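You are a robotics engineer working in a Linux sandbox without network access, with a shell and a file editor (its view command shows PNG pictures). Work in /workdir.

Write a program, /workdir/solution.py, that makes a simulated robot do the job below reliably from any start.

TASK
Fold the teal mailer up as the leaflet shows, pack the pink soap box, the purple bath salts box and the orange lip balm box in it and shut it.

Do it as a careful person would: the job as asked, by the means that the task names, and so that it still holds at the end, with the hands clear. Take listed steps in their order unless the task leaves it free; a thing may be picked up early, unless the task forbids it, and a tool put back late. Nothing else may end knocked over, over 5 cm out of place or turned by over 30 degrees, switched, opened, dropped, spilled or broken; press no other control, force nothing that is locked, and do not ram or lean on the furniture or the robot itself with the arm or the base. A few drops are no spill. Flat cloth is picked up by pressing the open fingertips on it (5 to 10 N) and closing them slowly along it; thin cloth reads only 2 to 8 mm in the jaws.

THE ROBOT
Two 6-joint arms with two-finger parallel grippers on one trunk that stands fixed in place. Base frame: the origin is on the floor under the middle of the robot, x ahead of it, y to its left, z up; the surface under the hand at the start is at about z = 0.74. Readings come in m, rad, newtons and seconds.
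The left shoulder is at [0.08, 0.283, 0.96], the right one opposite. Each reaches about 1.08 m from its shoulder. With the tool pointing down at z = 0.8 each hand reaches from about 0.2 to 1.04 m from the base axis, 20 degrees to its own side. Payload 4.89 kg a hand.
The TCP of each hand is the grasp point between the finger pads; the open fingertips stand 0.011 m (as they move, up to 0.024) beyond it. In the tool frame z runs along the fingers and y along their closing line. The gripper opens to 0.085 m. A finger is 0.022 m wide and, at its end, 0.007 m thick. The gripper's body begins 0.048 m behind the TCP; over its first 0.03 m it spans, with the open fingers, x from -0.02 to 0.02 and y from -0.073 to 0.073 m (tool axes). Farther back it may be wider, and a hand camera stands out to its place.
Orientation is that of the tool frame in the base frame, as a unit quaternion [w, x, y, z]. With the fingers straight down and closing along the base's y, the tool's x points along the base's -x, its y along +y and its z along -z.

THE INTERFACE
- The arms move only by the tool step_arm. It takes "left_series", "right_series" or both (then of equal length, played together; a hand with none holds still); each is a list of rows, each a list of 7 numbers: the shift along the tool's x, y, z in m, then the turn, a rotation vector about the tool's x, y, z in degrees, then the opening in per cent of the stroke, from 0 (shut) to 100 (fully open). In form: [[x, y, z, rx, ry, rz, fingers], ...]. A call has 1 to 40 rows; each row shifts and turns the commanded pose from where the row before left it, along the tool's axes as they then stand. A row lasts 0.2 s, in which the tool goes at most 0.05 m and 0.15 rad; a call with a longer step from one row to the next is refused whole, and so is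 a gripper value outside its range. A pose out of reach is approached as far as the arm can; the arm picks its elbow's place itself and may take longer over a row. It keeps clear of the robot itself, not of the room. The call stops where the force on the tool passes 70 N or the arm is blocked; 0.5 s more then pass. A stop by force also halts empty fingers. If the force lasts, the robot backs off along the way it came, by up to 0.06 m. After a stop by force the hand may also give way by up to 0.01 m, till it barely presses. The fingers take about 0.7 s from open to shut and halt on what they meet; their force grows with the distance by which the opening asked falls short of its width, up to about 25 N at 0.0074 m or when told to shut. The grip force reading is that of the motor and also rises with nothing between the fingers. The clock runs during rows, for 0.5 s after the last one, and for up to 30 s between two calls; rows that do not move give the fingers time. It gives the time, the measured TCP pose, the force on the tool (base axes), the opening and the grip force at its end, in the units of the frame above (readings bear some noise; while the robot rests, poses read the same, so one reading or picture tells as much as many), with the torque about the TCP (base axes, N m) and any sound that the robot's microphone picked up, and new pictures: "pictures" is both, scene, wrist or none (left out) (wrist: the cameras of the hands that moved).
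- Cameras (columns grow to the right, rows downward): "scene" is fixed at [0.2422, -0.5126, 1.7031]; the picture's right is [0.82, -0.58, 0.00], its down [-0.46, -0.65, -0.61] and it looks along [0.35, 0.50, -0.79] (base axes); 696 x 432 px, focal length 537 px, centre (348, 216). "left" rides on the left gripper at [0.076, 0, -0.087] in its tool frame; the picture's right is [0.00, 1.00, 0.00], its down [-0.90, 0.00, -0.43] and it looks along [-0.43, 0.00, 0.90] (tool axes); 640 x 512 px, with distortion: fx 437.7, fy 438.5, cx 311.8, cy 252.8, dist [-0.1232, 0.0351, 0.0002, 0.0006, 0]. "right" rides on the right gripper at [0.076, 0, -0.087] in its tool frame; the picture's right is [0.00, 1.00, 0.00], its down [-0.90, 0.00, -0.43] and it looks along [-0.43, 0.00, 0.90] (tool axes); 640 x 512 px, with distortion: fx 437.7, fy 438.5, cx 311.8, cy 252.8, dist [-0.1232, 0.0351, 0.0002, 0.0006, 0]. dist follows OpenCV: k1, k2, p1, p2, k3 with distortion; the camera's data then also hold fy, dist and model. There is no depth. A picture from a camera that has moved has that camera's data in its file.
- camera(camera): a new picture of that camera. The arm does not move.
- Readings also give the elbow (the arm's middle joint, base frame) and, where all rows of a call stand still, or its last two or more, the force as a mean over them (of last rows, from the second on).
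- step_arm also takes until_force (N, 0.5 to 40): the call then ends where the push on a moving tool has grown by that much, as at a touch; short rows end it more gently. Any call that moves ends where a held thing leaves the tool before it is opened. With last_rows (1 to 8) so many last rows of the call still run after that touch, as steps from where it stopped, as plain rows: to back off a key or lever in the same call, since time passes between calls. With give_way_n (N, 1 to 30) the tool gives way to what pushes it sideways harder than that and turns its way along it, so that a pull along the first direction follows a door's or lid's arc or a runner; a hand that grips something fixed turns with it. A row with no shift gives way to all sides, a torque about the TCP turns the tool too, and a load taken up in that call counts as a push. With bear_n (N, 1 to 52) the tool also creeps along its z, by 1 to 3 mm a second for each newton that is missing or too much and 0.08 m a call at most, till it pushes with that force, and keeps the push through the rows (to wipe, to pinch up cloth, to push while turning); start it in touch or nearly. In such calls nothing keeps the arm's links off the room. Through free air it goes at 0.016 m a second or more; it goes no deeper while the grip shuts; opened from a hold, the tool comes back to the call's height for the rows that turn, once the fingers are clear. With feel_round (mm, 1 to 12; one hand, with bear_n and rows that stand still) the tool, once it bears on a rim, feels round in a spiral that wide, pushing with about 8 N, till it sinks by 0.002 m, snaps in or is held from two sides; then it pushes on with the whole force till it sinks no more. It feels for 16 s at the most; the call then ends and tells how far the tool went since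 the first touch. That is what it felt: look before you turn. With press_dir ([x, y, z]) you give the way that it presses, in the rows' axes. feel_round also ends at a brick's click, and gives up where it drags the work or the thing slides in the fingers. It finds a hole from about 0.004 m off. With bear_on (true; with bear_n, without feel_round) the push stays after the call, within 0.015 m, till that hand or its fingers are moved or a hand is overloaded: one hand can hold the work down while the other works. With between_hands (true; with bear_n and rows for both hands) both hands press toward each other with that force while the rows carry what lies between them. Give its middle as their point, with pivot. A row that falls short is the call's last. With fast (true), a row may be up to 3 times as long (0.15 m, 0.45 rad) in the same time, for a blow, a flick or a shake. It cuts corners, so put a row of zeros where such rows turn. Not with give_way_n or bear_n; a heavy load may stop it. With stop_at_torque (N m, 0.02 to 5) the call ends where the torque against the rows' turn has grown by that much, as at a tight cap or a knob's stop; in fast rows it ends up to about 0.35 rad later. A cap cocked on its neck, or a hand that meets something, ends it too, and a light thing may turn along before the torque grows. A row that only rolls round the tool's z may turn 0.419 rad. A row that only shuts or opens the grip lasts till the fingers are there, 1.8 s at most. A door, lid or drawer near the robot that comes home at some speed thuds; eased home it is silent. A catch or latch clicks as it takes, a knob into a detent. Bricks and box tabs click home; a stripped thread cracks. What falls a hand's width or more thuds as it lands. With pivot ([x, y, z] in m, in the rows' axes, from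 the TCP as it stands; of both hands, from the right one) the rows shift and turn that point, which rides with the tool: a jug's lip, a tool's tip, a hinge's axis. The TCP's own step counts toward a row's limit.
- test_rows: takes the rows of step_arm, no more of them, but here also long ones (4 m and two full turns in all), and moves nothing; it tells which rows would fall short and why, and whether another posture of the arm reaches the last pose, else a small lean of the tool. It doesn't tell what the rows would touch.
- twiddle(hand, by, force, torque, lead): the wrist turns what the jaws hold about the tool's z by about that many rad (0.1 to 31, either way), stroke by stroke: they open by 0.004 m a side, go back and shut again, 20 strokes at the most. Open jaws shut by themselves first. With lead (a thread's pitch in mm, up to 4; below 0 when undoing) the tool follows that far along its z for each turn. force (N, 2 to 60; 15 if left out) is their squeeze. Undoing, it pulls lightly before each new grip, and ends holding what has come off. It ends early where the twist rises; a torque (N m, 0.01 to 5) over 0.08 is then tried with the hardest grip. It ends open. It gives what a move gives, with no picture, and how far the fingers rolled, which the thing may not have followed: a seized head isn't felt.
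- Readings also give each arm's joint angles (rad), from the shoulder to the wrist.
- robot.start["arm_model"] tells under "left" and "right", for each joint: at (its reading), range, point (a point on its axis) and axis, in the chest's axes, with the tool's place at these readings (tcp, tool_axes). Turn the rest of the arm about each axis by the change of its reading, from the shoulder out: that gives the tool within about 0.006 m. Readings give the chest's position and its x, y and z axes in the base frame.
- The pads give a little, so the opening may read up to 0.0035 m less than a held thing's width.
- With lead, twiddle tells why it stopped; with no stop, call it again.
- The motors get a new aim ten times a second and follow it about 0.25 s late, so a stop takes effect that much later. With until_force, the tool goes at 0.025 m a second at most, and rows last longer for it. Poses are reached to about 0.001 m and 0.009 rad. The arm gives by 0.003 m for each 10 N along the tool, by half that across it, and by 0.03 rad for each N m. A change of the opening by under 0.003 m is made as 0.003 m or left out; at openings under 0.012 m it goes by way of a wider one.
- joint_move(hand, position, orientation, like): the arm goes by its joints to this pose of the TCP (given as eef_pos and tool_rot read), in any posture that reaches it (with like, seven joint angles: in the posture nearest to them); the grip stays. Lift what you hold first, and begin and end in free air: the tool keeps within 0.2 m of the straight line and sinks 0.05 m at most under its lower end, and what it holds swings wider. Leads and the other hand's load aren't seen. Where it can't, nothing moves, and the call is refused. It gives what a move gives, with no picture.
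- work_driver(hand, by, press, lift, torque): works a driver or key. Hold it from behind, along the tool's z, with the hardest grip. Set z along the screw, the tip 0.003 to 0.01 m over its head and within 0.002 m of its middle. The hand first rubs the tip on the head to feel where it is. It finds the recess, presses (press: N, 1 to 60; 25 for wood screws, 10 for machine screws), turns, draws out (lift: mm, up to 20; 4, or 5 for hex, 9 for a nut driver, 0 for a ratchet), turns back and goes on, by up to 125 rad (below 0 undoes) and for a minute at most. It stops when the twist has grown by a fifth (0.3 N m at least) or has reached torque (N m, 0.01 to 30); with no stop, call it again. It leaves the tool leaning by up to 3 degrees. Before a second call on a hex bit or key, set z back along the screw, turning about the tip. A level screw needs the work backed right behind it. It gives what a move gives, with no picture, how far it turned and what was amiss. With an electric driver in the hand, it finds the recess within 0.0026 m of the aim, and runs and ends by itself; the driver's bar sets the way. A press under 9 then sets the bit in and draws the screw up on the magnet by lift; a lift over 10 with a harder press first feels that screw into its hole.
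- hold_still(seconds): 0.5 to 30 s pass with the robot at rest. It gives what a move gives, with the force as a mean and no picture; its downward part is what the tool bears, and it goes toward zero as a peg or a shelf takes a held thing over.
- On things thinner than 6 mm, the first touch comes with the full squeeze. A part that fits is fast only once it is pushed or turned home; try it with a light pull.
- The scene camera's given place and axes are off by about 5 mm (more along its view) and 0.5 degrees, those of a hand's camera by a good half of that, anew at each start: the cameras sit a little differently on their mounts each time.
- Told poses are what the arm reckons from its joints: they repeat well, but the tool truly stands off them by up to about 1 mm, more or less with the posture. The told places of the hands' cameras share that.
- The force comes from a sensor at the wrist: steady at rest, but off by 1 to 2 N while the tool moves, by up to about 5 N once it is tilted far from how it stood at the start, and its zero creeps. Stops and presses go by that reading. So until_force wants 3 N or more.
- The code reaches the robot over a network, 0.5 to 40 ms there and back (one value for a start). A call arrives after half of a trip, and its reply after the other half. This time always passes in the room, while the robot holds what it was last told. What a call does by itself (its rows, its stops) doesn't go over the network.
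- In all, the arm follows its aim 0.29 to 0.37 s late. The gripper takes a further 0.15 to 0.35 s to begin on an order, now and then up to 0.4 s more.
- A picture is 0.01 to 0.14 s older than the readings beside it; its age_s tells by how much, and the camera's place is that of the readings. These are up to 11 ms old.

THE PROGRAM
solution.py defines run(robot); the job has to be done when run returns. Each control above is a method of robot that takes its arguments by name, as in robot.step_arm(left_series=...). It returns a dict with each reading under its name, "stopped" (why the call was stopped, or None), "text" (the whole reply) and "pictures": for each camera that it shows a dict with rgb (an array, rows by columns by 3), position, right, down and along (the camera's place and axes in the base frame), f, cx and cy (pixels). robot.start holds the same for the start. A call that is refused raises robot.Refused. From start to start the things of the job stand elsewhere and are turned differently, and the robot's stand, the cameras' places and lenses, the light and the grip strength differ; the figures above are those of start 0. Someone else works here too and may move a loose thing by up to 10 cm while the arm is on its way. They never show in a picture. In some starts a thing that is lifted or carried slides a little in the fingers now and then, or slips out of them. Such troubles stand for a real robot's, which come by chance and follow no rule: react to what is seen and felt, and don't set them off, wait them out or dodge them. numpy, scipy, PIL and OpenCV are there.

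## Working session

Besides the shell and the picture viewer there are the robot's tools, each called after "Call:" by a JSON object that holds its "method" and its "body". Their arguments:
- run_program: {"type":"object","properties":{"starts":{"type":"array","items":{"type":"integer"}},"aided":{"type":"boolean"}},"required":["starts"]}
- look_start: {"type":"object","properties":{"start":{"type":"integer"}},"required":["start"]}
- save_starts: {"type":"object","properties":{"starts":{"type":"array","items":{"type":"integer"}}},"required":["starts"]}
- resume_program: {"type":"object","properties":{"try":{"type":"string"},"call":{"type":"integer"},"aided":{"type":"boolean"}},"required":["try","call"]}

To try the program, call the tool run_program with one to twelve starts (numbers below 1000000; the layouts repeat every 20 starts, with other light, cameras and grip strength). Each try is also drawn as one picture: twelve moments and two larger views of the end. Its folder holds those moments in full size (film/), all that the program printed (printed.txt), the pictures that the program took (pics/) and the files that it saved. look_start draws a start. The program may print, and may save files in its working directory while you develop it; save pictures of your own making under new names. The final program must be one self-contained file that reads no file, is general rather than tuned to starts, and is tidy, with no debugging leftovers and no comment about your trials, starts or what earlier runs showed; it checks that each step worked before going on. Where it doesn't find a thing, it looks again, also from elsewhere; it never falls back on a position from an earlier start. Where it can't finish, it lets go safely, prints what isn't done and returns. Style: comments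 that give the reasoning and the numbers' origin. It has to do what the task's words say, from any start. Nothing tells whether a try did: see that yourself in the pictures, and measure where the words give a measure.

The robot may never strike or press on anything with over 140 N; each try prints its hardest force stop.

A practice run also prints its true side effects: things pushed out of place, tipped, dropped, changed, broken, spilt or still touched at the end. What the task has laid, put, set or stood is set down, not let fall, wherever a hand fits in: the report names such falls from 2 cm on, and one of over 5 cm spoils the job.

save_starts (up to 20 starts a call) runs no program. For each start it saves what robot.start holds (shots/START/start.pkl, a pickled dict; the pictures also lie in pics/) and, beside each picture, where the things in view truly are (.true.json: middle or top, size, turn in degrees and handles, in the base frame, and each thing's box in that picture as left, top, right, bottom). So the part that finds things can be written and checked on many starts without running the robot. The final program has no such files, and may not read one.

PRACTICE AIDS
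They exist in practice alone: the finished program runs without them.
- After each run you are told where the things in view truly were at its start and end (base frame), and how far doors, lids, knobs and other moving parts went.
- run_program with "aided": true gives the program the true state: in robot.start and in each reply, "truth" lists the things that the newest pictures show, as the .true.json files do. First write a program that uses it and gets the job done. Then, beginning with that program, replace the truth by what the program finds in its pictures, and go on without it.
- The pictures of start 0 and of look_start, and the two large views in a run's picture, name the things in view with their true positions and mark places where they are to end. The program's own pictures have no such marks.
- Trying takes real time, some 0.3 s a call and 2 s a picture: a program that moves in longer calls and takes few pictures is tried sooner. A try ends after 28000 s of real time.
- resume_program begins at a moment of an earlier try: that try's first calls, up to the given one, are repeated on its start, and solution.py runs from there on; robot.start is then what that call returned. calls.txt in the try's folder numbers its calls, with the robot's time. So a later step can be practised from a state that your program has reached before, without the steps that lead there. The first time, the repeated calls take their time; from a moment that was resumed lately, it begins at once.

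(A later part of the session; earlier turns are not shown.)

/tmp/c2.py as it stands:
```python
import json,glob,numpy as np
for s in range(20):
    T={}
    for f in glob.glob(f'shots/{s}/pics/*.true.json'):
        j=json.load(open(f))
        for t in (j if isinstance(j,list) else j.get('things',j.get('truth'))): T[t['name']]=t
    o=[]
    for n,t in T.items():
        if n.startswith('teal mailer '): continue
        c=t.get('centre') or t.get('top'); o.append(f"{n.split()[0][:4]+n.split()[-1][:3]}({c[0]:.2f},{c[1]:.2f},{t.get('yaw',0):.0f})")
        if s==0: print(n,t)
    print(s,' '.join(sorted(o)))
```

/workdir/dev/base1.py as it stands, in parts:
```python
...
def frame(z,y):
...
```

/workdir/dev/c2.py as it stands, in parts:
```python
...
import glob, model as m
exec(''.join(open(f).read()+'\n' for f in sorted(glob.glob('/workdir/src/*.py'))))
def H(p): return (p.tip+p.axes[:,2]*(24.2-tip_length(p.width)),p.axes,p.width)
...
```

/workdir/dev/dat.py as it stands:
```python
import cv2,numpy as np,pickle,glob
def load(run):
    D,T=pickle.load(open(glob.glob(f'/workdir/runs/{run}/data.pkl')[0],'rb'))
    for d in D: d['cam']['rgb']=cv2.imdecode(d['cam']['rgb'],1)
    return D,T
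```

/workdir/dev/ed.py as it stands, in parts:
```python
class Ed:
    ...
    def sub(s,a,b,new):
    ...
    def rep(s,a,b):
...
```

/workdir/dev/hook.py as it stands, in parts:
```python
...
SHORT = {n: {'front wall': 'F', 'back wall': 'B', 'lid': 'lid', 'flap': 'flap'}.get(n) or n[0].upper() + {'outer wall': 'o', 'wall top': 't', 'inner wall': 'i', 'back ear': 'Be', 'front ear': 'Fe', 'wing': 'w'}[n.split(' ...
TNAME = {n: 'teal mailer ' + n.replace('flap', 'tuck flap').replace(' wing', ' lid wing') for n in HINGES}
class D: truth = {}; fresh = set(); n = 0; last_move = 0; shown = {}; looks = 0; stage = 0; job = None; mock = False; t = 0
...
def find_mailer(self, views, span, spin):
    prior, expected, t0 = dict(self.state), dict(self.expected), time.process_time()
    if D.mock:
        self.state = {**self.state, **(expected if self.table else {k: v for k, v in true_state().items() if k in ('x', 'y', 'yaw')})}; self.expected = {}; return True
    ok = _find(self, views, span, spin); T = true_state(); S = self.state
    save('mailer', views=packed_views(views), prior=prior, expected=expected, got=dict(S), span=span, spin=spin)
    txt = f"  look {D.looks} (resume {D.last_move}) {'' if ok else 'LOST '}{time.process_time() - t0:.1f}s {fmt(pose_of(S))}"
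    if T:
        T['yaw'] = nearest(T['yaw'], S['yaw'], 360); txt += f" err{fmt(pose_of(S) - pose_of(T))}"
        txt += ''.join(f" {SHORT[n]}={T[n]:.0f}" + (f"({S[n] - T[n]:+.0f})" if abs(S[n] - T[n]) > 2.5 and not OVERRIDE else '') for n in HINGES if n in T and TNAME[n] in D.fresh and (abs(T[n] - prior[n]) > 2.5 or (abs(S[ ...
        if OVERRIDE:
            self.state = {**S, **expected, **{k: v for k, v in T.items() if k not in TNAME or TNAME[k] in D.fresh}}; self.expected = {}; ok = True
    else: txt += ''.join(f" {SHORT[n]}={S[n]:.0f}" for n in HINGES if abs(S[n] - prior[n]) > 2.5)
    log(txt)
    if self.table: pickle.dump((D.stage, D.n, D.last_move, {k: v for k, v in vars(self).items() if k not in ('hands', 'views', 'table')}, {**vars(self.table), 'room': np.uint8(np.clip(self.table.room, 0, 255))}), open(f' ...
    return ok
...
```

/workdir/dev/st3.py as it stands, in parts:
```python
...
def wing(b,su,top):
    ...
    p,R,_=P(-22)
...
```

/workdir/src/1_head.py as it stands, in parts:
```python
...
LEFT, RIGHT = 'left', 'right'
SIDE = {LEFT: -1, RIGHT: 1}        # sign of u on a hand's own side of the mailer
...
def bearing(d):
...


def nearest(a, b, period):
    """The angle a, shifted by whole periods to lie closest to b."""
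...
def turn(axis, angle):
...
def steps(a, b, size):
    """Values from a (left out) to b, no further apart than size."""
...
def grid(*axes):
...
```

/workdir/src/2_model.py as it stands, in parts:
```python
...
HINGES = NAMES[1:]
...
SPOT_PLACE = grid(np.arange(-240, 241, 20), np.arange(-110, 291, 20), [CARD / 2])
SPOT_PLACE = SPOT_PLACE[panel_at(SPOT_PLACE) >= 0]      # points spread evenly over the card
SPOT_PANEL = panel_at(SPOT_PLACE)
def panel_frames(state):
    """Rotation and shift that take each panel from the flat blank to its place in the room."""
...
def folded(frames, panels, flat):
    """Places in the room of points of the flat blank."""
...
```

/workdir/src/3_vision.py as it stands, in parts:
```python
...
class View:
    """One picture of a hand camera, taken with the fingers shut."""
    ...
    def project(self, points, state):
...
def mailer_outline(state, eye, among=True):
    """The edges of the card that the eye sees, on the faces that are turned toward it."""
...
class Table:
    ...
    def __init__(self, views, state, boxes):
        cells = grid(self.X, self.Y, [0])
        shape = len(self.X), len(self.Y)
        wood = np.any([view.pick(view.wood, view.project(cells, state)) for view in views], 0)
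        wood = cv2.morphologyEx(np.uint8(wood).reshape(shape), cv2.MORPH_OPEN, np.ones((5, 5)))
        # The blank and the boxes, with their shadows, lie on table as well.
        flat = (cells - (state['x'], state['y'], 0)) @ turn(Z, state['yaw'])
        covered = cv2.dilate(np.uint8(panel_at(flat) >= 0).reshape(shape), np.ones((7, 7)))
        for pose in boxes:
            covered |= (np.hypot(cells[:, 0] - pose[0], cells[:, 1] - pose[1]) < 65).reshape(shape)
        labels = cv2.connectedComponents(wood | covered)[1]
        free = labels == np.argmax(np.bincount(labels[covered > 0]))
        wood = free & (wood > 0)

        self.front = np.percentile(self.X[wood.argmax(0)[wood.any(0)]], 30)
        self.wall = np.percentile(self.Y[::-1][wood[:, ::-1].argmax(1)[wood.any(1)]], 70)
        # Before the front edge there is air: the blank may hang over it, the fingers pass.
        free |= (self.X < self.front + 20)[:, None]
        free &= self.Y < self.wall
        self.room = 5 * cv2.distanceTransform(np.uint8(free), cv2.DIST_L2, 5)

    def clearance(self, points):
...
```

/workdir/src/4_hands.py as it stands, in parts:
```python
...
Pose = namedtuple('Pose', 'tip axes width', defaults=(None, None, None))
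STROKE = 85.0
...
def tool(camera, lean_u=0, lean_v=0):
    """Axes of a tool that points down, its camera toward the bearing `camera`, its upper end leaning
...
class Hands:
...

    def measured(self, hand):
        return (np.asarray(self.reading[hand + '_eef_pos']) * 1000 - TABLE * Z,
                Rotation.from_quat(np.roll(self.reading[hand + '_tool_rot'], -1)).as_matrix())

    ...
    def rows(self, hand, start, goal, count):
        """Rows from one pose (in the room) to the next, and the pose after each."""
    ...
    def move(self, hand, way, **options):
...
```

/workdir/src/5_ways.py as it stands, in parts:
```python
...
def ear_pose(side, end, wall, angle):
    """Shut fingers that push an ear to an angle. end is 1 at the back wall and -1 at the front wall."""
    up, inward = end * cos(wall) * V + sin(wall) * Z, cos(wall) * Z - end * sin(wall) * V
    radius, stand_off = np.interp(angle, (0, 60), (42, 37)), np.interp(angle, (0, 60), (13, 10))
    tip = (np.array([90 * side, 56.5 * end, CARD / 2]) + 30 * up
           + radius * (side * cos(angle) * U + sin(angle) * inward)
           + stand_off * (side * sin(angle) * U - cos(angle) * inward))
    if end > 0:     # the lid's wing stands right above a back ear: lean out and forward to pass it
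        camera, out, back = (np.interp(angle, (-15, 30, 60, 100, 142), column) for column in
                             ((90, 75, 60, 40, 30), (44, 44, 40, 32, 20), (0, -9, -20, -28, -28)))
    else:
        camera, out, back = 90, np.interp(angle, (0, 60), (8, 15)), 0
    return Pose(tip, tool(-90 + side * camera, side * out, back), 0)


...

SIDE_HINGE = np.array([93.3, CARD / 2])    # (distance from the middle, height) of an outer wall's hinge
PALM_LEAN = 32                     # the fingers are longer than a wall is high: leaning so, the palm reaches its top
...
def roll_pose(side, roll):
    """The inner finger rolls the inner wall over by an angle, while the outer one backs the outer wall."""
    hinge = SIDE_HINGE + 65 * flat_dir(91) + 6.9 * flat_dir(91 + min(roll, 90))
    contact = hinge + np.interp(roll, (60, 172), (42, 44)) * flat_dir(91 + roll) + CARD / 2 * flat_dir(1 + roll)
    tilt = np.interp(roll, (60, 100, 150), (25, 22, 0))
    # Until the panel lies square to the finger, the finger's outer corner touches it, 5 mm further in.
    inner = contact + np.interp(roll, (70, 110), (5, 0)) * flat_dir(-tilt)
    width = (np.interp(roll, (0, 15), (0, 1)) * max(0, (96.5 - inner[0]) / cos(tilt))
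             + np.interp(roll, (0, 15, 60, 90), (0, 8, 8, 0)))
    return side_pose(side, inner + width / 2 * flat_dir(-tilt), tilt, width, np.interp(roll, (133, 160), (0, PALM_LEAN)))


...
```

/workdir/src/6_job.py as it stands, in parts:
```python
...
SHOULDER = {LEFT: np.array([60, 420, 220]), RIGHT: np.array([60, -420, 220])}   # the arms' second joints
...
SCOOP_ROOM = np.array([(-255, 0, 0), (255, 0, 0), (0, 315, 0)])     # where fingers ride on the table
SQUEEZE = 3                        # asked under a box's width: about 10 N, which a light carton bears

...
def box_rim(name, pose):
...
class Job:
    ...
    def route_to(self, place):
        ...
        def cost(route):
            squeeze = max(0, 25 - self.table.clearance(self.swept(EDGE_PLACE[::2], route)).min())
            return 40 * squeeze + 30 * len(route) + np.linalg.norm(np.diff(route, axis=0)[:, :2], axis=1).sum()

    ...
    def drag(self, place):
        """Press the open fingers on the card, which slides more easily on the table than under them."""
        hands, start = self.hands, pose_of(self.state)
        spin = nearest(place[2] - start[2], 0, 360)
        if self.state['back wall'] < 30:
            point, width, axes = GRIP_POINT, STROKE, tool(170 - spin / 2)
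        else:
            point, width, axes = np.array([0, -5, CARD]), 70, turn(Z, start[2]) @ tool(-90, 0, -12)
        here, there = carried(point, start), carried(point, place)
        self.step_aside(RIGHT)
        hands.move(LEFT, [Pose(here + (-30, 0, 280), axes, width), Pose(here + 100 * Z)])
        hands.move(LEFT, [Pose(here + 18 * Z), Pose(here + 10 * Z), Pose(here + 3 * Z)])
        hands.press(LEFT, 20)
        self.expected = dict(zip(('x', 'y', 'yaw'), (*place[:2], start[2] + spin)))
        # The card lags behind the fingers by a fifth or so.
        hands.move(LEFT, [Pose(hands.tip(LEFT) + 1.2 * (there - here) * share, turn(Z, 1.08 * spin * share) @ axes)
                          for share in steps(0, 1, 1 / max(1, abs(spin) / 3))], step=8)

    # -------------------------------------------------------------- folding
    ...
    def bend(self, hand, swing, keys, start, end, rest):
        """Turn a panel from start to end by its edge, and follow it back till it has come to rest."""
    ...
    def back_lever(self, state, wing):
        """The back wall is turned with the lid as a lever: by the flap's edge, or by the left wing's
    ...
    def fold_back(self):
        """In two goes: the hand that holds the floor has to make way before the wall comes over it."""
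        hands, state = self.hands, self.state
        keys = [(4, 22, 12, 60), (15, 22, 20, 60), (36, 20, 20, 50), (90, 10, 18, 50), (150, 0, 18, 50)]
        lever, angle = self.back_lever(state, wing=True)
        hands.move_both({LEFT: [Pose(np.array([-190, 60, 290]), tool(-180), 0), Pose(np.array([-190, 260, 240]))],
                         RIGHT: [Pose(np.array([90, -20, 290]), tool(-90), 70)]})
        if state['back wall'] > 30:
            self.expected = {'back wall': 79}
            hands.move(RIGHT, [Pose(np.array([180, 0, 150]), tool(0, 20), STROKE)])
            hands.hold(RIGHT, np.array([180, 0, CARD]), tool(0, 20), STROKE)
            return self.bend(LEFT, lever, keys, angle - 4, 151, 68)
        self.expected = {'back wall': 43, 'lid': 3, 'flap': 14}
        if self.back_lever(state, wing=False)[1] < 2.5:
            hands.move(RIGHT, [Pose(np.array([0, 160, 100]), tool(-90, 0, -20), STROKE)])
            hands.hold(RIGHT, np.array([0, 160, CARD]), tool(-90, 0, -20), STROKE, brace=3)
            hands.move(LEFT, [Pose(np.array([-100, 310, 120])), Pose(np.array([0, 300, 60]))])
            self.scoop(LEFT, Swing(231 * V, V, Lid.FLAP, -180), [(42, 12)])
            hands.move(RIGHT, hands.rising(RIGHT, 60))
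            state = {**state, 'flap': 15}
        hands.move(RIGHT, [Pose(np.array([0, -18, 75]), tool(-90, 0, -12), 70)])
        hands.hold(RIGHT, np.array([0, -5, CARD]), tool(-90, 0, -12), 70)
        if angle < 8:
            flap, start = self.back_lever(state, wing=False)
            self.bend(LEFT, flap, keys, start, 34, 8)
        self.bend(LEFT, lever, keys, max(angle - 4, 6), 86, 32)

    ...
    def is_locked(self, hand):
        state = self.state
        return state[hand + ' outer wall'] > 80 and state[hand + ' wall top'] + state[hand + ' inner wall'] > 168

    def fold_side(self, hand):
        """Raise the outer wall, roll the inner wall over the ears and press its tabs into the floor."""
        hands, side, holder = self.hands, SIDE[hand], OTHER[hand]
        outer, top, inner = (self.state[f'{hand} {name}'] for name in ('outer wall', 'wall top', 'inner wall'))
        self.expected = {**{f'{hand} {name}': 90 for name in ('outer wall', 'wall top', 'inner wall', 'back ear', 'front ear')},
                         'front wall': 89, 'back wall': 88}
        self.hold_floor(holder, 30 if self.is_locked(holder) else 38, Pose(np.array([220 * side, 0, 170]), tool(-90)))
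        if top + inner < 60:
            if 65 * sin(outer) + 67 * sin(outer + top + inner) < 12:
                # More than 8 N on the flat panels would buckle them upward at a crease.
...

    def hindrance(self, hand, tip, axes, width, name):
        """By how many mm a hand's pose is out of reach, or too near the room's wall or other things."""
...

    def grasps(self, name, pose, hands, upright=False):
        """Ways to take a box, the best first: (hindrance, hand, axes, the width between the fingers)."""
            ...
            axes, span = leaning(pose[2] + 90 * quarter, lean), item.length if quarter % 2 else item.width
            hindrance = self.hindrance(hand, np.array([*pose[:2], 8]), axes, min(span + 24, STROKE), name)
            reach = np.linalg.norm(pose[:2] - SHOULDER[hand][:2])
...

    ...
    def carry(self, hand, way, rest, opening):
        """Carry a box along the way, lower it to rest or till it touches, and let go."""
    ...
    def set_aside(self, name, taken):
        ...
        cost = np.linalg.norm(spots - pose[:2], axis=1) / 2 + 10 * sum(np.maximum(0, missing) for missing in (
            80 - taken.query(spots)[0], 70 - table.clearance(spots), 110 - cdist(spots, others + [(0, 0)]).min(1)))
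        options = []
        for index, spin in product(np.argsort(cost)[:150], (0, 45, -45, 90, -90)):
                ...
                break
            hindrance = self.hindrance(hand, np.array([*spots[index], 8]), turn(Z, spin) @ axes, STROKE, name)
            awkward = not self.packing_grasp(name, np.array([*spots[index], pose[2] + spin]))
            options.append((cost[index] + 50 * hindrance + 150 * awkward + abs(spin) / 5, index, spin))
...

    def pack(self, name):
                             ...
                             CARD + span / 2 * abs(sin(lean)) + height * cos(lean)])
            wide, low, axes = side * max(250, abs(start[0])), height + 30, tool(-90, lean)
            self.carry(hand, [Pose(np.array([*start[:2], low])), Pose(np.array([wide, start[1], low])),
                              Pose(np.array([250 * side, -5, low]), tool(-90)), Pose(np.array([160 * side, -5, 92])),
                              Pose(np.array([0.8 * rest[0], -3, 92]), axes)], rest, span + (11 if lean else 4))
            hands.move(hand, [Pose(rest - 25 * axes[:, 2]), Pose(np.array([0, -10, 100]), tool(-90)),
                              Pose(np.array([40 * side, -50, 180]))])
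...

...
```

```bash
cd /workdir; sed -n 73,120p runs/060_start6/moves.txt | cut -c1-170; echo; grep -n "fold the back" runs/060_start3/moves.txt | head -3;  awk '/== fold the back wall up \[78\]/,/look 13/' runs/060_start3/moves.txt | cut -c1-170 | tail -n 32
```

```text
== fold the back wall up [75] 155s
[76] 158s fold_back: L(-189.2 259.8 240.7) F(0.9 0.4 1.0) R(90.4 -18.7 281.7) F(-0.5 -0.3 -0.7) w70.6 | M(0 0 -0) 
[77] 161s fold_back: R(-1.5 162.2 94.3) F(0.1 -0.4 -0.6) | M(0 0 -0) 
[78] 163s hold: R(0.5 159.7 9.7) F(0.1 0.0 -0.5) | M(0 0 -0) 
[79] 165s hold: R(0.2 159.8 5.9) F(7.4 -6.7 32.2) | M(-0 1 -0) 
[80] 166s hold: R(0.2 159.7 5.9) F(1.8 -3.8 35.0) | M(-0 1 -0) 
[81] 169s fold_back: L(1.7 298.8 62.3) F(0.4 -0.1 0.0) R(0.4 159.8 5.9) F(1.5 -3.6 34.9) | M(-0 1 -0) 
[82] 172s scoop: L(-0.0 300.0 2.5) F(0.3 0.6 0.8) R(0.4 159.8 5.9) F(2.7 -4.0 35.1) | M(-0 1 -0) 
[83] 174s scoop: L(-0.6 300.1 -0.0) F(-0.4 -2.3 4.7) R(0.4 159.8 5.9) F(2.3 -3.7 34.5) | M(-0 1 -0) 
[84] 176s scoop: L(-0.6 295.8 0.1) F(0.3 10.9 3.0) R(0.4 159.8 5.9) F(2.6 -4.2 34.9) | M(-0 1 -0) 
[85] 180s scoop: L(-1.0 280.6 37.4) F(0.1 0.9 0.6) R(0.4 159.8 5.9) F(2.7 -3.8 34.8) | M(-0 1 -0) flap=12 
[86] 182s scoop: L(0.2 304.8 5.5) F(0.4 -0.5 0.5) R(0.4 159.8 5.9) F(2.2 -3.8 34.8) | M(-0 1 -0) 
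[87] 184s fold_back: R(3.1 155.9 52.3) F(0.2 0.0 -0.8) | M(1 -3 -0) 
[88] 185s fold_back: R(0.6 -19.0 80.3) F(0.3 -0.1 -0.5) w69.8 | M(1 -3 -0) 
[89] 187s hold: R(0.1 -5.0 8.2) F(-0.4 -0.2 -0.5) w69.8 | M(1 -3 -0) 
[90] 189s hold: R(-0.4 -4.3 2.4) F(3.8 -3.0 30.0) w76.0 | M(1 -2 -0) 
[91] 191s hold: R(-0.3 -4.3 2.3) F(2.5 -1.8 34.6) w76.3 | M(1 -2 -0) 
[92] 192s hold: R(-0.2 -4.3 2.3) F(2.5 -1.5 34.9) w76.3 | M(1 -2 -0) 
[93] 194s get_under: L(0.7 253.5 11.2) F(0.8 -0.4 -0.4) w60.8 R(-0.1 -4.3 2.3) F(2.7 -2.0 34.4) w76.3 | M(1 -2 -0) 
[94] 198s bend: L(0.4 219.5 122.0) F(1.0 2.9 0.2) w51.1 R(-0.1 -4.3 2.2) F(2.5 -1.4 34.7) w76.3 | M(1 -2 -0) B=14 lid=15 flap=27 
[95] 201s bend: R(-0.2 -4.3 2.2) F(2.3 -1.6 34.5) w76.3 | M(1 -2 -0) 
[96] 204s bend: L(0.3 263.9 82.6) F(0.7 -0.7 -0.2) w60.5 R(-0.1 -4.3 2.3) F(2.3 -1.6 34.1) w76.3 | M(1 -2 -0) B=-0 lid=3 flap=14 
[97] 206s get_under: L(-103.4 188.8 16.1) F(0.5 4.4 -0.3) w61.6 R(-0.1 -4.3 2.2) F(2.0 -1.9 34.6) w76.3 | M(1 -2 -0) 
[98] 212s bend: L(-103.5 44.3 152.6) F(0.4 0.4 -0.2) w50.8 R(-0.2 -4.7 2.2) F(2.1 -2.8 34.9) w76.3 | M(1 -3 -0) lid=14 
[99] 216s bend: R(-0.2 -4.7 2.2) F(2.0 -2.2 34.5) w76.3 | M(1 -3 -0) 
[100] 219s bend: L(-102.9 178.9 132.2) F(1.0 -0.5 0.6) w50.8 R(-0.2 -4.6 2.2) F(2.1 -2.3 34.6) w76.3 | M(1 -3 -0) 
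[101] 220s withdraw: R(0.4 -3.9 -3.5) F(-1.3 0.9 22.2) | M(1 -3 -0) 
[102] 224s withdraw: L(-102.9 179.5 264.9) F(0.8 0.1 -1.0) w50.8 R(3.2 -7.9 259.2) F(-0.3 -0.4 -0.8) | M(2 -6 -0) 
[103] 226s pictures: L(476.1 236.9 318.0) F(0.6 -1.4 -0.1) R(475.8 89.8 328.8) F(0.6 0.2 -0.9) |  
  look 11 (resume 103) 0.2s (523.6 163.0 -91.4) err(0.6 1.0 -0.4)
== fold the back wall up [105] 226s
[106] 230s fold_back: L(-189.9 260.0 240.8) F(0.9 0.1 0.4) R(90.4 -19.7 282.1) F(-0.1 -0.3 -0.5) w70.9 | M(0 0 -0) 
[107] 234s fold_back: R(178.3 0.8 145.2) F(-1.1 0.5 -0.6) | M(0 0 -0) 
[108] 236s hold: R(180.3 0.2 9.4) F(-0.5 0.8 -1.1) | M(0 0 -0) 
[109] 238s hold: R(179.9 0.8 5.8) F(1.2 -4.7 32.2) | M(0 0 -0) 
[110] 239s hold: R(179.9 0.8 5.8) F(0.7 -2.6 34.6) | M(0 0 -0) 
[111] 240s hold: R(179.9 0.8 5.8) F(0.9 -2.2 34.8) | M(0 0 -0) 
[112] 243s get_under: L(-103.6 149.6 94.3) F(0.7 -0.3 0.9) w50.4 R(179.9 0.8 5.8) F(1.2 -2.3 34.9) | M(0 0 -0) 
[113] 251s bend: L(-104.7 -94.6 73.2) F(0.8 0.8 0.2) w50.4 R(179.9 0.9 5.8) F(0.8 -2.6 34.5) | M(0 0 -0) 
[114] 255s bend: R(179.9 0.9 5.8) F(0.8 -2.4 34.2) | M(0 0 -0) 
[115] 259s bend: L(-101.6 100.9 196.0) F(0.9 -0.4 0.4) w50.4 R(179.9 0.9 5.8) F(0.8 -2.5 34.2) | M(0 0 -0) 
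[116] 261s withdraw: L(-101.6 101.3 265.6) F(1.7 -0.2 0.0) w50.4 R(183.1 -2.0 261.1) F(-0.7 0.1 -1.2) | M(2 -1 -0) 
[117] 264s pictures: L(470.7 235.0 318.3) F(0.3 -1.0 0.5) R(468.9 88.1 328.5) F(-0.1 0.1 -0.8) |  
  look 12 (resume 117) 0.2s (522.6 161.0 -91.4) err(0.6 1.0 -0.4)
== bring the mailer into reach [119] 264s
  drag (522.0 160.0 -91.0) -> (595.0 90.0 -90.0)
[120] 267s step_aside: R(421.7 -310.2 299.4) F(-0.4 0.4 -0.7) |  
[121] 271s drag: L(519.8 160.9 95.6) F(1.1 -1.1 0.6) w70.6 |  

78:== fold the back wall up [78] 159s
108:== fold the back wall up [108] 229s
[90] 187s fold_back: R(1.7 157.0 54.6) F(1.0 0.1 -0.2) | M(1 -2 0) 
[91] 189s fold_back: R(0.3 -18.7 79.9) F(0.6 0.5 -0.2) w70.4 | M(1 -2 0) 
[92] 190s hold: R(-0.2 -4.5 8.3) F(0.8 0.3 0.7) w70.4 | M(1 -2 0) 
[93] 193s hold: R(-1.3 -4.3 3.4) F(3.7 -1.6 33.4) w73.7 | M(1 -2 0) 
[94] 194s hold: R(-1.4 -4.3 2.7) F(3.0 -1.3 34.6) w75.9 | M(1 -2 0) 
[95] 195s hold: R(-0.7 -4.2 2.8) F(2.4 0.5 34.7) w75.9 | M(1 -2 0) 
[96] 197s get_under: L(0.4 253.6 10.0) F(-0.8 -1.4 -1.2) w60.1 R(-0.7 -4.2 2.8) F(2.3 0.4 34.1) w75.9 | M(1 -2 0) 
[97] 200s bend: L(-0.1 218.6 121.2) F(-1.2 0.5 -2.2) w51.3 R(-0.7 -4.2 2.7) F(2.5 0.4 34.2) w75.9 | M(1 -2 0) B=16 lid=14 flap=26 
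[98] 204s bend: R(-0.7 -4.2 2.7) F(2.4 0.1 34.7) w75.9 | M(1 -2 0) 
[99] 206s bend: L(0.4 264.0 82.9) F(-0.4 -1.6 -1.7) w60.1 R(-0.7 -4.2 2.8) F(2.6 0.5 34.3) w75.9 | M(1 -2 0) B=2 lid=0 flap=14 
[100] 209s get_under: L(-102.7 188.3 15.6) F(-0.7 3.5 -0.9) w60.7 R(-0.7 -4.2 2.7) F(2.3 -0.2 34.7) w75.9 | M(1 -2 0) 
[101] 215s bend: L(-102.8 43.4 151.5) F(-1.4 1.1 -1.6) w50.4 R(-0.6 -4.9 2.4) F(2.1 -1.7 33.1) w75.9 | M(0 -3 0) B=80 lid=9 Lw=3 
[102] 218s bend: R(-0.6 -4.9 2.4) F(1.9 -1.8 33.3) w75.9 | M(0 -3 0) 
[103] 222s bend: L(-103.1 178.6 130.9) F(-0.5 -1.1 -1.5) w53.2 R(-0.6 -4.9 2.4) F(2.0 -1.7 33.3) w75.9 | M(0 -3 0) B=38 lid=1 Lw=1 
[104] 223s withdraw: R(-0.4 -3.6 -3.5) F(0.7 1.5 22.3) | M(0 -3 0) 
[105] 226s withdraw: L(-104.1 178.8 264.0) F(-1.0 -2.0 -1.5) w53.2 R(2.3 -7.3 261.1) F(0.1 0.0 0.0) | M(2 -5 0) 
[106] 229s pictures: L(400.3 196.0 317.2) F(0.9 -0.7 0.4) R(399.4 49.8 328.3) F(-0.6 -0.6 -0.4) |  
  look 12 (resume 106) 0.2s (449.6 121.6 -96.0) err(1.6 -0.4 -0.0) flap=14
== fold the back wall up [108] 229s
[109] 234s fold_back: L(-189.7 259.6 241.6) F(-0.0 0.4 -0.1) R(90.1 -19.6 282.3) F(-0.1 -0.3 0.6) w70.4 | M(0 0 -0) 
[110] 236s fold_back: R(178.4 -0.0 145.2) F(0.3 -1.6 -0.2) | M(0 0 -0) 
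[111] 239s hold: R(180.1 0.1 10.2) F(0.6 -1.7 0.2) | M(0 0 -0) 
[112] 240s hold: R(179.7 1.1 5.9) F(2.3 -4.5 34.1) | M(0 0 -0) 
[113] 242s hold: R(179.8 1.0 5.9) F(-1.3 -3.0 34.3) | M(0 0 -0) 
[114] 243s hold: R(179.5 0.1 5.7) F(0.7 -1.8 36.4) | M(0 0 -0) 
[115] 247s get_under: L(-101.5 153.1 90.9) F(-0.8 -1.1 -0.8) w50.4 R(179.5 -0.1 5.7) F(0.5 -2.5 36.6) | M(0 0 -0) 
[116] 255s bend: L(-103.0 -94.7 72.6) F(0.3 2.0 1.7) w50.8 R(179.5 -0.1 5.7) F(0.5 -2.8 36.5) | M(0 0 -0) lid=22 Lw=3 RBe=-4 
[117] 259s bend: R(179.5 -0.1 5.6) F(0.6 -2.6 36.5) | M(0 0 -0) RBe=-6 
[118] 263s bend: L(-103.8 101.2 194.4) F(-0.9 -1.0 -1.7) w50.4 R(179.5 -0.1 5.6) F(0.5 -2.4 36.2) | M(0 0 -0) lid=9 Lw=1 RBe=-1 
[119] 265s withdraw: L(-104.4 100.2 263.5) F(-0.7 -1.3 -1.1) w50.4 R(182.8 -2.9 264.3) F(0.8 -1.5 -0.8) | M(2 -1 -0) B=76 
[120] 267s pictures: L(394.5 196.2 317.1) F(1.5 -0.8 0.7) R(394.7 48.3 328.1) F(-0.7 -0.9 -0.2) |  
  look 13 (resume 120) 0.2s (448.7 119.0 -96.5) err(1.7 -1.0 -0.3) B=76 lid=9
```

```bash
cd /workdir; cat dev/ed.py dev/mockall; cat > /tmp/e.py <<'EOF'
exec(open('/workdir/dev/ed.py').read())
e=Ed(6)
e.rep("""        if angle < 8:
            flap, start = self.back_lever(state, wing=False)
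            self.bend(LEFT, flap, keys, start, 34, 8)
""","""        if angle < 12:              # three creases spring back by 14 degrees each before one keeps anything
            flap, start = self.back_lever(state, wing=False)
            self.bend(LEFT, flap, keys, max(start - 3, 3.8), 48 + angle, 12)
""")
e.rep("""        # The card lags behind the fingers by a fifth or so.
        hands.move(LEFT, [Pose(hands.tip(LEFT) + 1.2 * (there - here) * share, turn(Z, 1.08 * spin * share) @ axes)
                          for share in steps(0, 1, 1 / max(1, abs(spin) / 3))], step=8)
""","""        # The table grips the card further out than the fingers do, so the card only turns with them while
        # it slides, 4.5 mm for each degree. Where the way is shorter than that, the hand circles on it.
        length = np.linalg.norm(there - here)
        laps = np.ceil((4.5 * abs(spin) - length) / (2 * np.pi * ORBIT)) if 3 * abs(spin) > length else 0
        way, first = [], hands.tip(LEFT)
        for share in steps(0, 1, 1 / max(1, abs(spin) / 3, 14 * laps)):
            circling = ORBIT * min(1, 4 * laps * share, 4 * laps * (1 - share)) * turn(Z, 360 * laps * share) @ U
            # The card lags behind the fingers by a tenth to a fifth.
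            way.append(Pose(first + 1.15 * (there - here) * share + circling, turn(Z, 1.1 * spin * share) @ axes))
        hands.move(LEFT, way, step=9)
""")
e.rep("""SQUEEZE = 3 ""","""ORBIT = 18                         # radius of the circles in which the blank is slid while it is turned
SQUEEZE = 3 """)
e.rep("squeeze = max(0, 25 - self.table","squeeze = max(0, 25 + ORBIT - self.table")
e.sub("    def hindrance(self","    def grasps(self",'''    def hindrance(self, hand, pose, name):
        """By how many mm a hand's pose is out of reach, or too near the room's wall or other things."""
        tip, axes, width = pose
        wrist = tip - 266 * axes[:, 2]
        fingers = tip + grid([-11, 11], [-width / 2 - 10, width / 2 + 10], [0]) @ axes.T
        body = tip + np.array([(0, 75, -70), (0, -75, -70), (100, 0, -120), (60, 0, -120), (-55, 0, -120)]) @ axes.T
        card = folded(panel_frames(self.state), SPOT_PANEL, SPOT_PLACE)
        others = np.vstack([box_rim(other, place) for other, place in self.loose.items()
                            if other != name and tip[2] < 30] + [1e4 * U])
        roll = nearest(bearing(axes[:, 0]) - 180 - 30 * SIDE[hand], 0, 360)
        return sum(max(0, excess) for excess in (
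            np.linalg.norm(wrist - SHOULDER[hand]) - 875, 330 - tip[0], abs(roll) - 160,
            max(wrist[1] + (180 if hand == LEFT else 60), body[:, 1].max()) + 20 - self.table.wall,
            8 - cdist(fingers[:, :2], others[:, :2]).min(), 30 - cdist(body, card).min(),
            (55 - cdist([tip], card[card[:, 2] > 20]).min(initial=55)),
            (10 - self.table.clearance(body).min()) / 2, (55 - self.table.clearance(tip)) * (tip[2] >= 30)))

    def carrying_hindrance(self, hand, way, name):
        """The hindrances every 30 mm along a way through these poses in the room, added up."""
        return sum(self.hindrance(hand, pose, name) for a, b in zip(way, way[1:])
                   for pose in self.hands.rows(hand, a, b, 1 + int(np.linalg.norm(b.tip - a.tip) / 30))[1])

''')
e.rep("self.hindrance(hand, np.array([*pose[:2], 8]), axes, min(span + 24, STROKE), name)","self.hindrance(hand, Pose(np.array([*pose[:2], 8]), axes, min(span + 24, STROKE)), name)")
e.rep("""            hindrance = self.hindrance(hand, np.array([*spots[index], 8]), turn(Z, spin) @ axes, STROKE, name)
""","""            way = [Pose(np.array([*pose[:2], 36]), axes, span), Pose(np.array([*spots[index], 36]), turn(Z, spin) @ axes, span)]
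            hindrance = (self.hindrance(hand, Pose(np.array([*spots[index], 8]), way[1].axes, STROKE), name)
                         + self.carrying_hindrance(hand, way, name) / 2)
""")
e.rep("""            80 - taken.query(spots)[0], 70 - table.clearance(spots), 110""","""            80 - taken.query(spots)[0], 70 - table.clearance(spots),
            min(55, table.clearance(pose)) - table.clearance(np.linspace(pose[:2], spots, 12)).min(0), 110""")
e.rep("""            wide, low, axes = side * max(250, abs(start[0])), height + 30, tool(-90, lean)
            self.carry(hand, [Pose(np.array([*start[:2], low])), Pose(np.array([wide, start[1], low])),
                              Pose(np.array([250 * side, -5, low]), tool(-90)), Pose(np.array([160 * side, -5, 92])),
                              Pose(np.array([0.8 * rest[0], -3, 92]), axes)], rest, span + (11 if lean else 4))
""","""            # It stays low, where a slip does no harm, and comes in from the side, before the wing.
            first = Pose(start + 30 * Z, hands.frame.T @ axes, hands.width[hand])
            last, axes = Pose(np.array([250 * side, -5, first.tip[2]]), tool(-90), first.width), tool(-90, lean)
            ways = [[first, first._replace(tip=np.array([side * wide, start[1] + dv, first.tip[2]])), last]
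                    for wide in (max(250, abs(start[0])), 250, 200) for dv in (0, -50, 50, -100)]
            way = min(ways, key=lambda way: self.carrying_hindrance(hand, [hands.in_room(pose) for pose in way], name))
            self.carry(hand, way + [Pose(np.array([160 * side, -5, 92])), Pose(np.array([0.8 * rest[0], -3, 92]), axes)],
                       rest, span + (11 if lean else 4))
""")
e=Ed(4)
e.rep("""    def measured(self, hand):""","""    def in_room(self, pose):
        return Pose(self.origin + self.frame @ pose.tip, self.frame @ pose.axes, pose.width)

    def measured(self, hand):""")
e=Ed(3)
e.rep("self.room = 5 * cv2.distanceTransform(np.uint8(free), cv2.DIST_L2, 5)","self.room = 5 * (cv2.distanceTransform(np.uint8(free), cv2.DIST_L2, 5)\n                         - cv2.distanceTransform(np.uint8(~free), cv2.DIST_L2, 5))")
EOF
python3 /tmp/e.py; sed -i "s/np.uint8(np.clip(self.table.room, 0, 255))/np.int8(np.clip(self.table.room, -60, 127))/" dev/hook.py; grep -n "room" dev/mock.py; dev/mk override; time dev/mockall
```

```text
class Ed:
    def __init__(s,n): import glob; s.p=glob.glob(f'/workdir/src/{n}_*.py')[0] if isinstance(n,int) else n; s.s=open(s.p).read()
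    def sub(s,a,b,new):
        assert s.s.count(a)==1,(s.s.count(a),a); i=s.s.index(a); j=s.s.index(b,i) if b else len(s.s); s.s=s.s[:i]+new+s.s[j:]; s.w()
    def rep(s,a,b):
        assert s.s.count(a)==1,(s.s.count(a),a); s.s=s.s.replace(a,b); s.w()
    def w(s): open(s.p,'w').write(s.s)
#!/bin/bash
cd /workdir; (python3 dev/mock.py 0 1 2 3 4 5 6 7 8 9 > /tmp/a.txt 2>&1 &  python3 dev/mock.py 10 11 12 13 14 15 16 17 18 19 > /tmp/b.txt 2>&1; wait); cat /tmp/a.txt /tmp/b.txt | python3 -c "
import sys,re
ok=[]
for l in sys.stdin:
    m=re.match(r'(\d+) ok (\d+) (\d+) (\d+) .*?\(([\d.]+)\), (\d+)',l)
    if m:
        ok.append(f'{m[1]}:{m[3]}s/{int(m[4])-float(m[5])*1000:.0f}')
        if len(ok)>1 or True: pend=globals().get('pend',[]); [print(m[1],x) for x in pend]; pend=[]
    elif '!!' in l or 'Error' in l or 'File' in l: print(' ^',l[:130].rstrip())
    else: globals().setdefault('pend',[]).append(l[:120].rstrip())
print(*ok); [print(x) for x in globals().get('pend',[])]"
1:"""Kinematic stand-in for the robot: checks row limits, reach and room."""
52:                t.room=5*cv2.distanceTransform(np.uint8(free),cv2.DIST_L2,5)
0   ARMS 65 fold the back wall up  0.009
1   ARMS 54 fold the back wall up  0.009
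2   ARMS 54 fold the back wall up  0.009
3   ARMS 65 fold the back wall up  0.009
4   ARMS 56 fold the back wall up  0.008
5   ARMS 54 fold the back wall up  0.009
6   ARMS 61 fold the back wall up  0.012
7   ARMS 54 fold the back wall up  0.009
8   ARMS 54 fold the back wall up  0.009
9   ARMS 61 fold the back wall up  0.012
10   ARMS 66 fold the back wall up  0.009
11   ARMS 73 fold the back wall up  0.012
12   ARMS 54 fold the back wall up  0.009
13   ARMS 65 fold the back wall up  0.009
14   ARMS 61 fold the back wall up  0.005
15   ARMS 54 fold the back wall up  0.009
16   ARMS 61 fold the back wall up  0.005
17   ARMS 54 fold the back wall up  0.009
18   ARMS 61 fold the back wall up  0.005
19   ARMS 54 fold the back wall up  0.009
0:710s/18 1:690s/27 2:686s/21 3:714s/12 4:724s/15 5:689s/18 6:728s/23 7:680s/18 8:702s/17 9:731s/10 10:699s/27 11:774s/23 12:691s/27 13:729s/3 14:749s/25 15:727s/18 16:726s/26 17:709s/18 18:708s/13 19:711s/18
real	2m33.676s
user	4m49.685s
sys	0m0.636s
```

```bash
cd /workdir
ls runs/ | tr '\n' ' ' | tail -c 600; echo; ls runs/*/*_mailer.pkl | cut -d/ -f2 | sort | uniq -c; cat dev/lib.py dev/c2.py
cat > dev/vz.py <<'EOF'
import glob,pickle,time,sys
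exec('\n'.join(open(f).read() for f in sorted(glob.glob('/workdir/src/*.py'))))
np.set_printoptions(precision=1,suppress=True,linewidth=200)
SHORT = {n: {'front wall': 'F', 'back wall': 'B', 'lid': 'lid', 'flap': 'flap'}.get(n) or n[0].upper() + {'outer wall': 'o', 'wall top': 't', 'inner wall': 'i', 'back ear': 'Be', 'front ear': 'Fe', 'wing': 'w'}[n.split(' ', 1)[1]] for n in HINGES}
TNAME = {n: 'teal mailer ' + n.replace('flap', 'tuck flap').replace(' wing', ' lid wing') for n in HINGES}
def load(run,k,kind='mailer'):
    d=pickle.load(open(glob.glob(f'/workdir/runs/{run}*/{int(k):03d}_{kind}.pkl')[0],'rb'))
    d['raw']=[(h,{**c,'rgb':cv2.imdecode(c['rgb'],1)}) for h,c in d['views']]
    d['V']=[View(h,c) for h,c in d['raw']]
    return d
def overlay(d,i,state,col=(255,0,0),img=None):
    v=d['V'][i]; img=d['raw'][i][1]['rgb'].copy() if img is None else img
    place,along=mailer_outline(state,v.pose(state)[0])
    for p in v.project(place(state),state): cv2.circle(img,tuple(int(round(x)) for x in p),1,col,-1) if 0 else img.__setitem__((int(np.clip(round(p[1]),0,511)),int(np.clip(round(p[0]),0,639))),col)
    return img
def sheet(imgs,n,path='/workdir/view/t.png'):
    while len(imgs)%n: imgs.append(0*imgs[0])
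    cv2.imwrite(path,np.vstack([np.hstack(imgs[i:i+n]) for i in range(0,len(imgs),n)])[...,::-1])
EOF
python3 -c "
exec(open('dev/vz.py').read())
im=[]
for k in (12,16,18,41):
    d=load('060_start3',k)
    im+=[r[1]['rgb'][:400] for r in d['raw']]
sheet([im[i] for i in (0,1,2,3,4,5,6,7)],2)
"
```

```text
art19 022_start19 023_start19 024_start19 025_start19 026_start19 027_start19 028_start19 029_start19 030_start19 031_start19 032_start19 033_start19 034_start19 035_start19 036_start19 037_start19 038_start19 039_start19 040_start19 041_start19 042_start19 043_start19 044_start19 045_start19 046_start19 047_start19 048_start19 049_start19 050_start19 051_start19 052_start11 052_start15 052_start24 052_start26 052_start3 053_start11 053_start15 053_start3 054_start11 054_start19 054_start3 055_start19 055_start3 056_start19 057_start19 058_start19 059_start19 060_start10 060_start3 060_start6 
     23 055_start19
     23 055_start3
     14 060_start10
     24 060_start3
     14 060_start6
import sys,glob,time; sys.path.insert(0,'/workdir/dev')
for f in sorted(glob.glob('/workdir/src/[1-3]_*.py')): exec(compile(open(f).read(),f,'exec'))
from dat import load
np.set_printoptions(precision=1,suppress=True,linewidth=200)
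def blank(): return {'x':600,'y':150,'yaw':0,**dict.fromkeys(HINGES,0.),**dict.fromkeys(MOUNT_SPREAD,0.)}
def draw(view,state,rgb,col=(255,0,255),scale=1):
    im=cv2.resize(rgb,None,fx=scale,fy=scale); place,_=mailer_outline(state,view.pose(state)[0])
    for p in view.project(place(state),state): cv2.circle(im,tuple(np.int32(((p+.5)*scale-.5)*8).tolist()),6,col,-1,cv2.LINE_AA,3)
    return im[...,::-1]
import sys; sys.path.insert(0,'/workdir/dev')
import glob, model as m
exec(''.join(open(f).read()+'\n' for f in sorted(glob.glob('/workdir/src/*.py'))))
def H(p): return (p.tip+p.axes[:,2]*(24.2-tip_length(p.width)),p.axes,p.width)
def clr(A,p,lim=8): return m.clearance(A,*H(p),lim)
```

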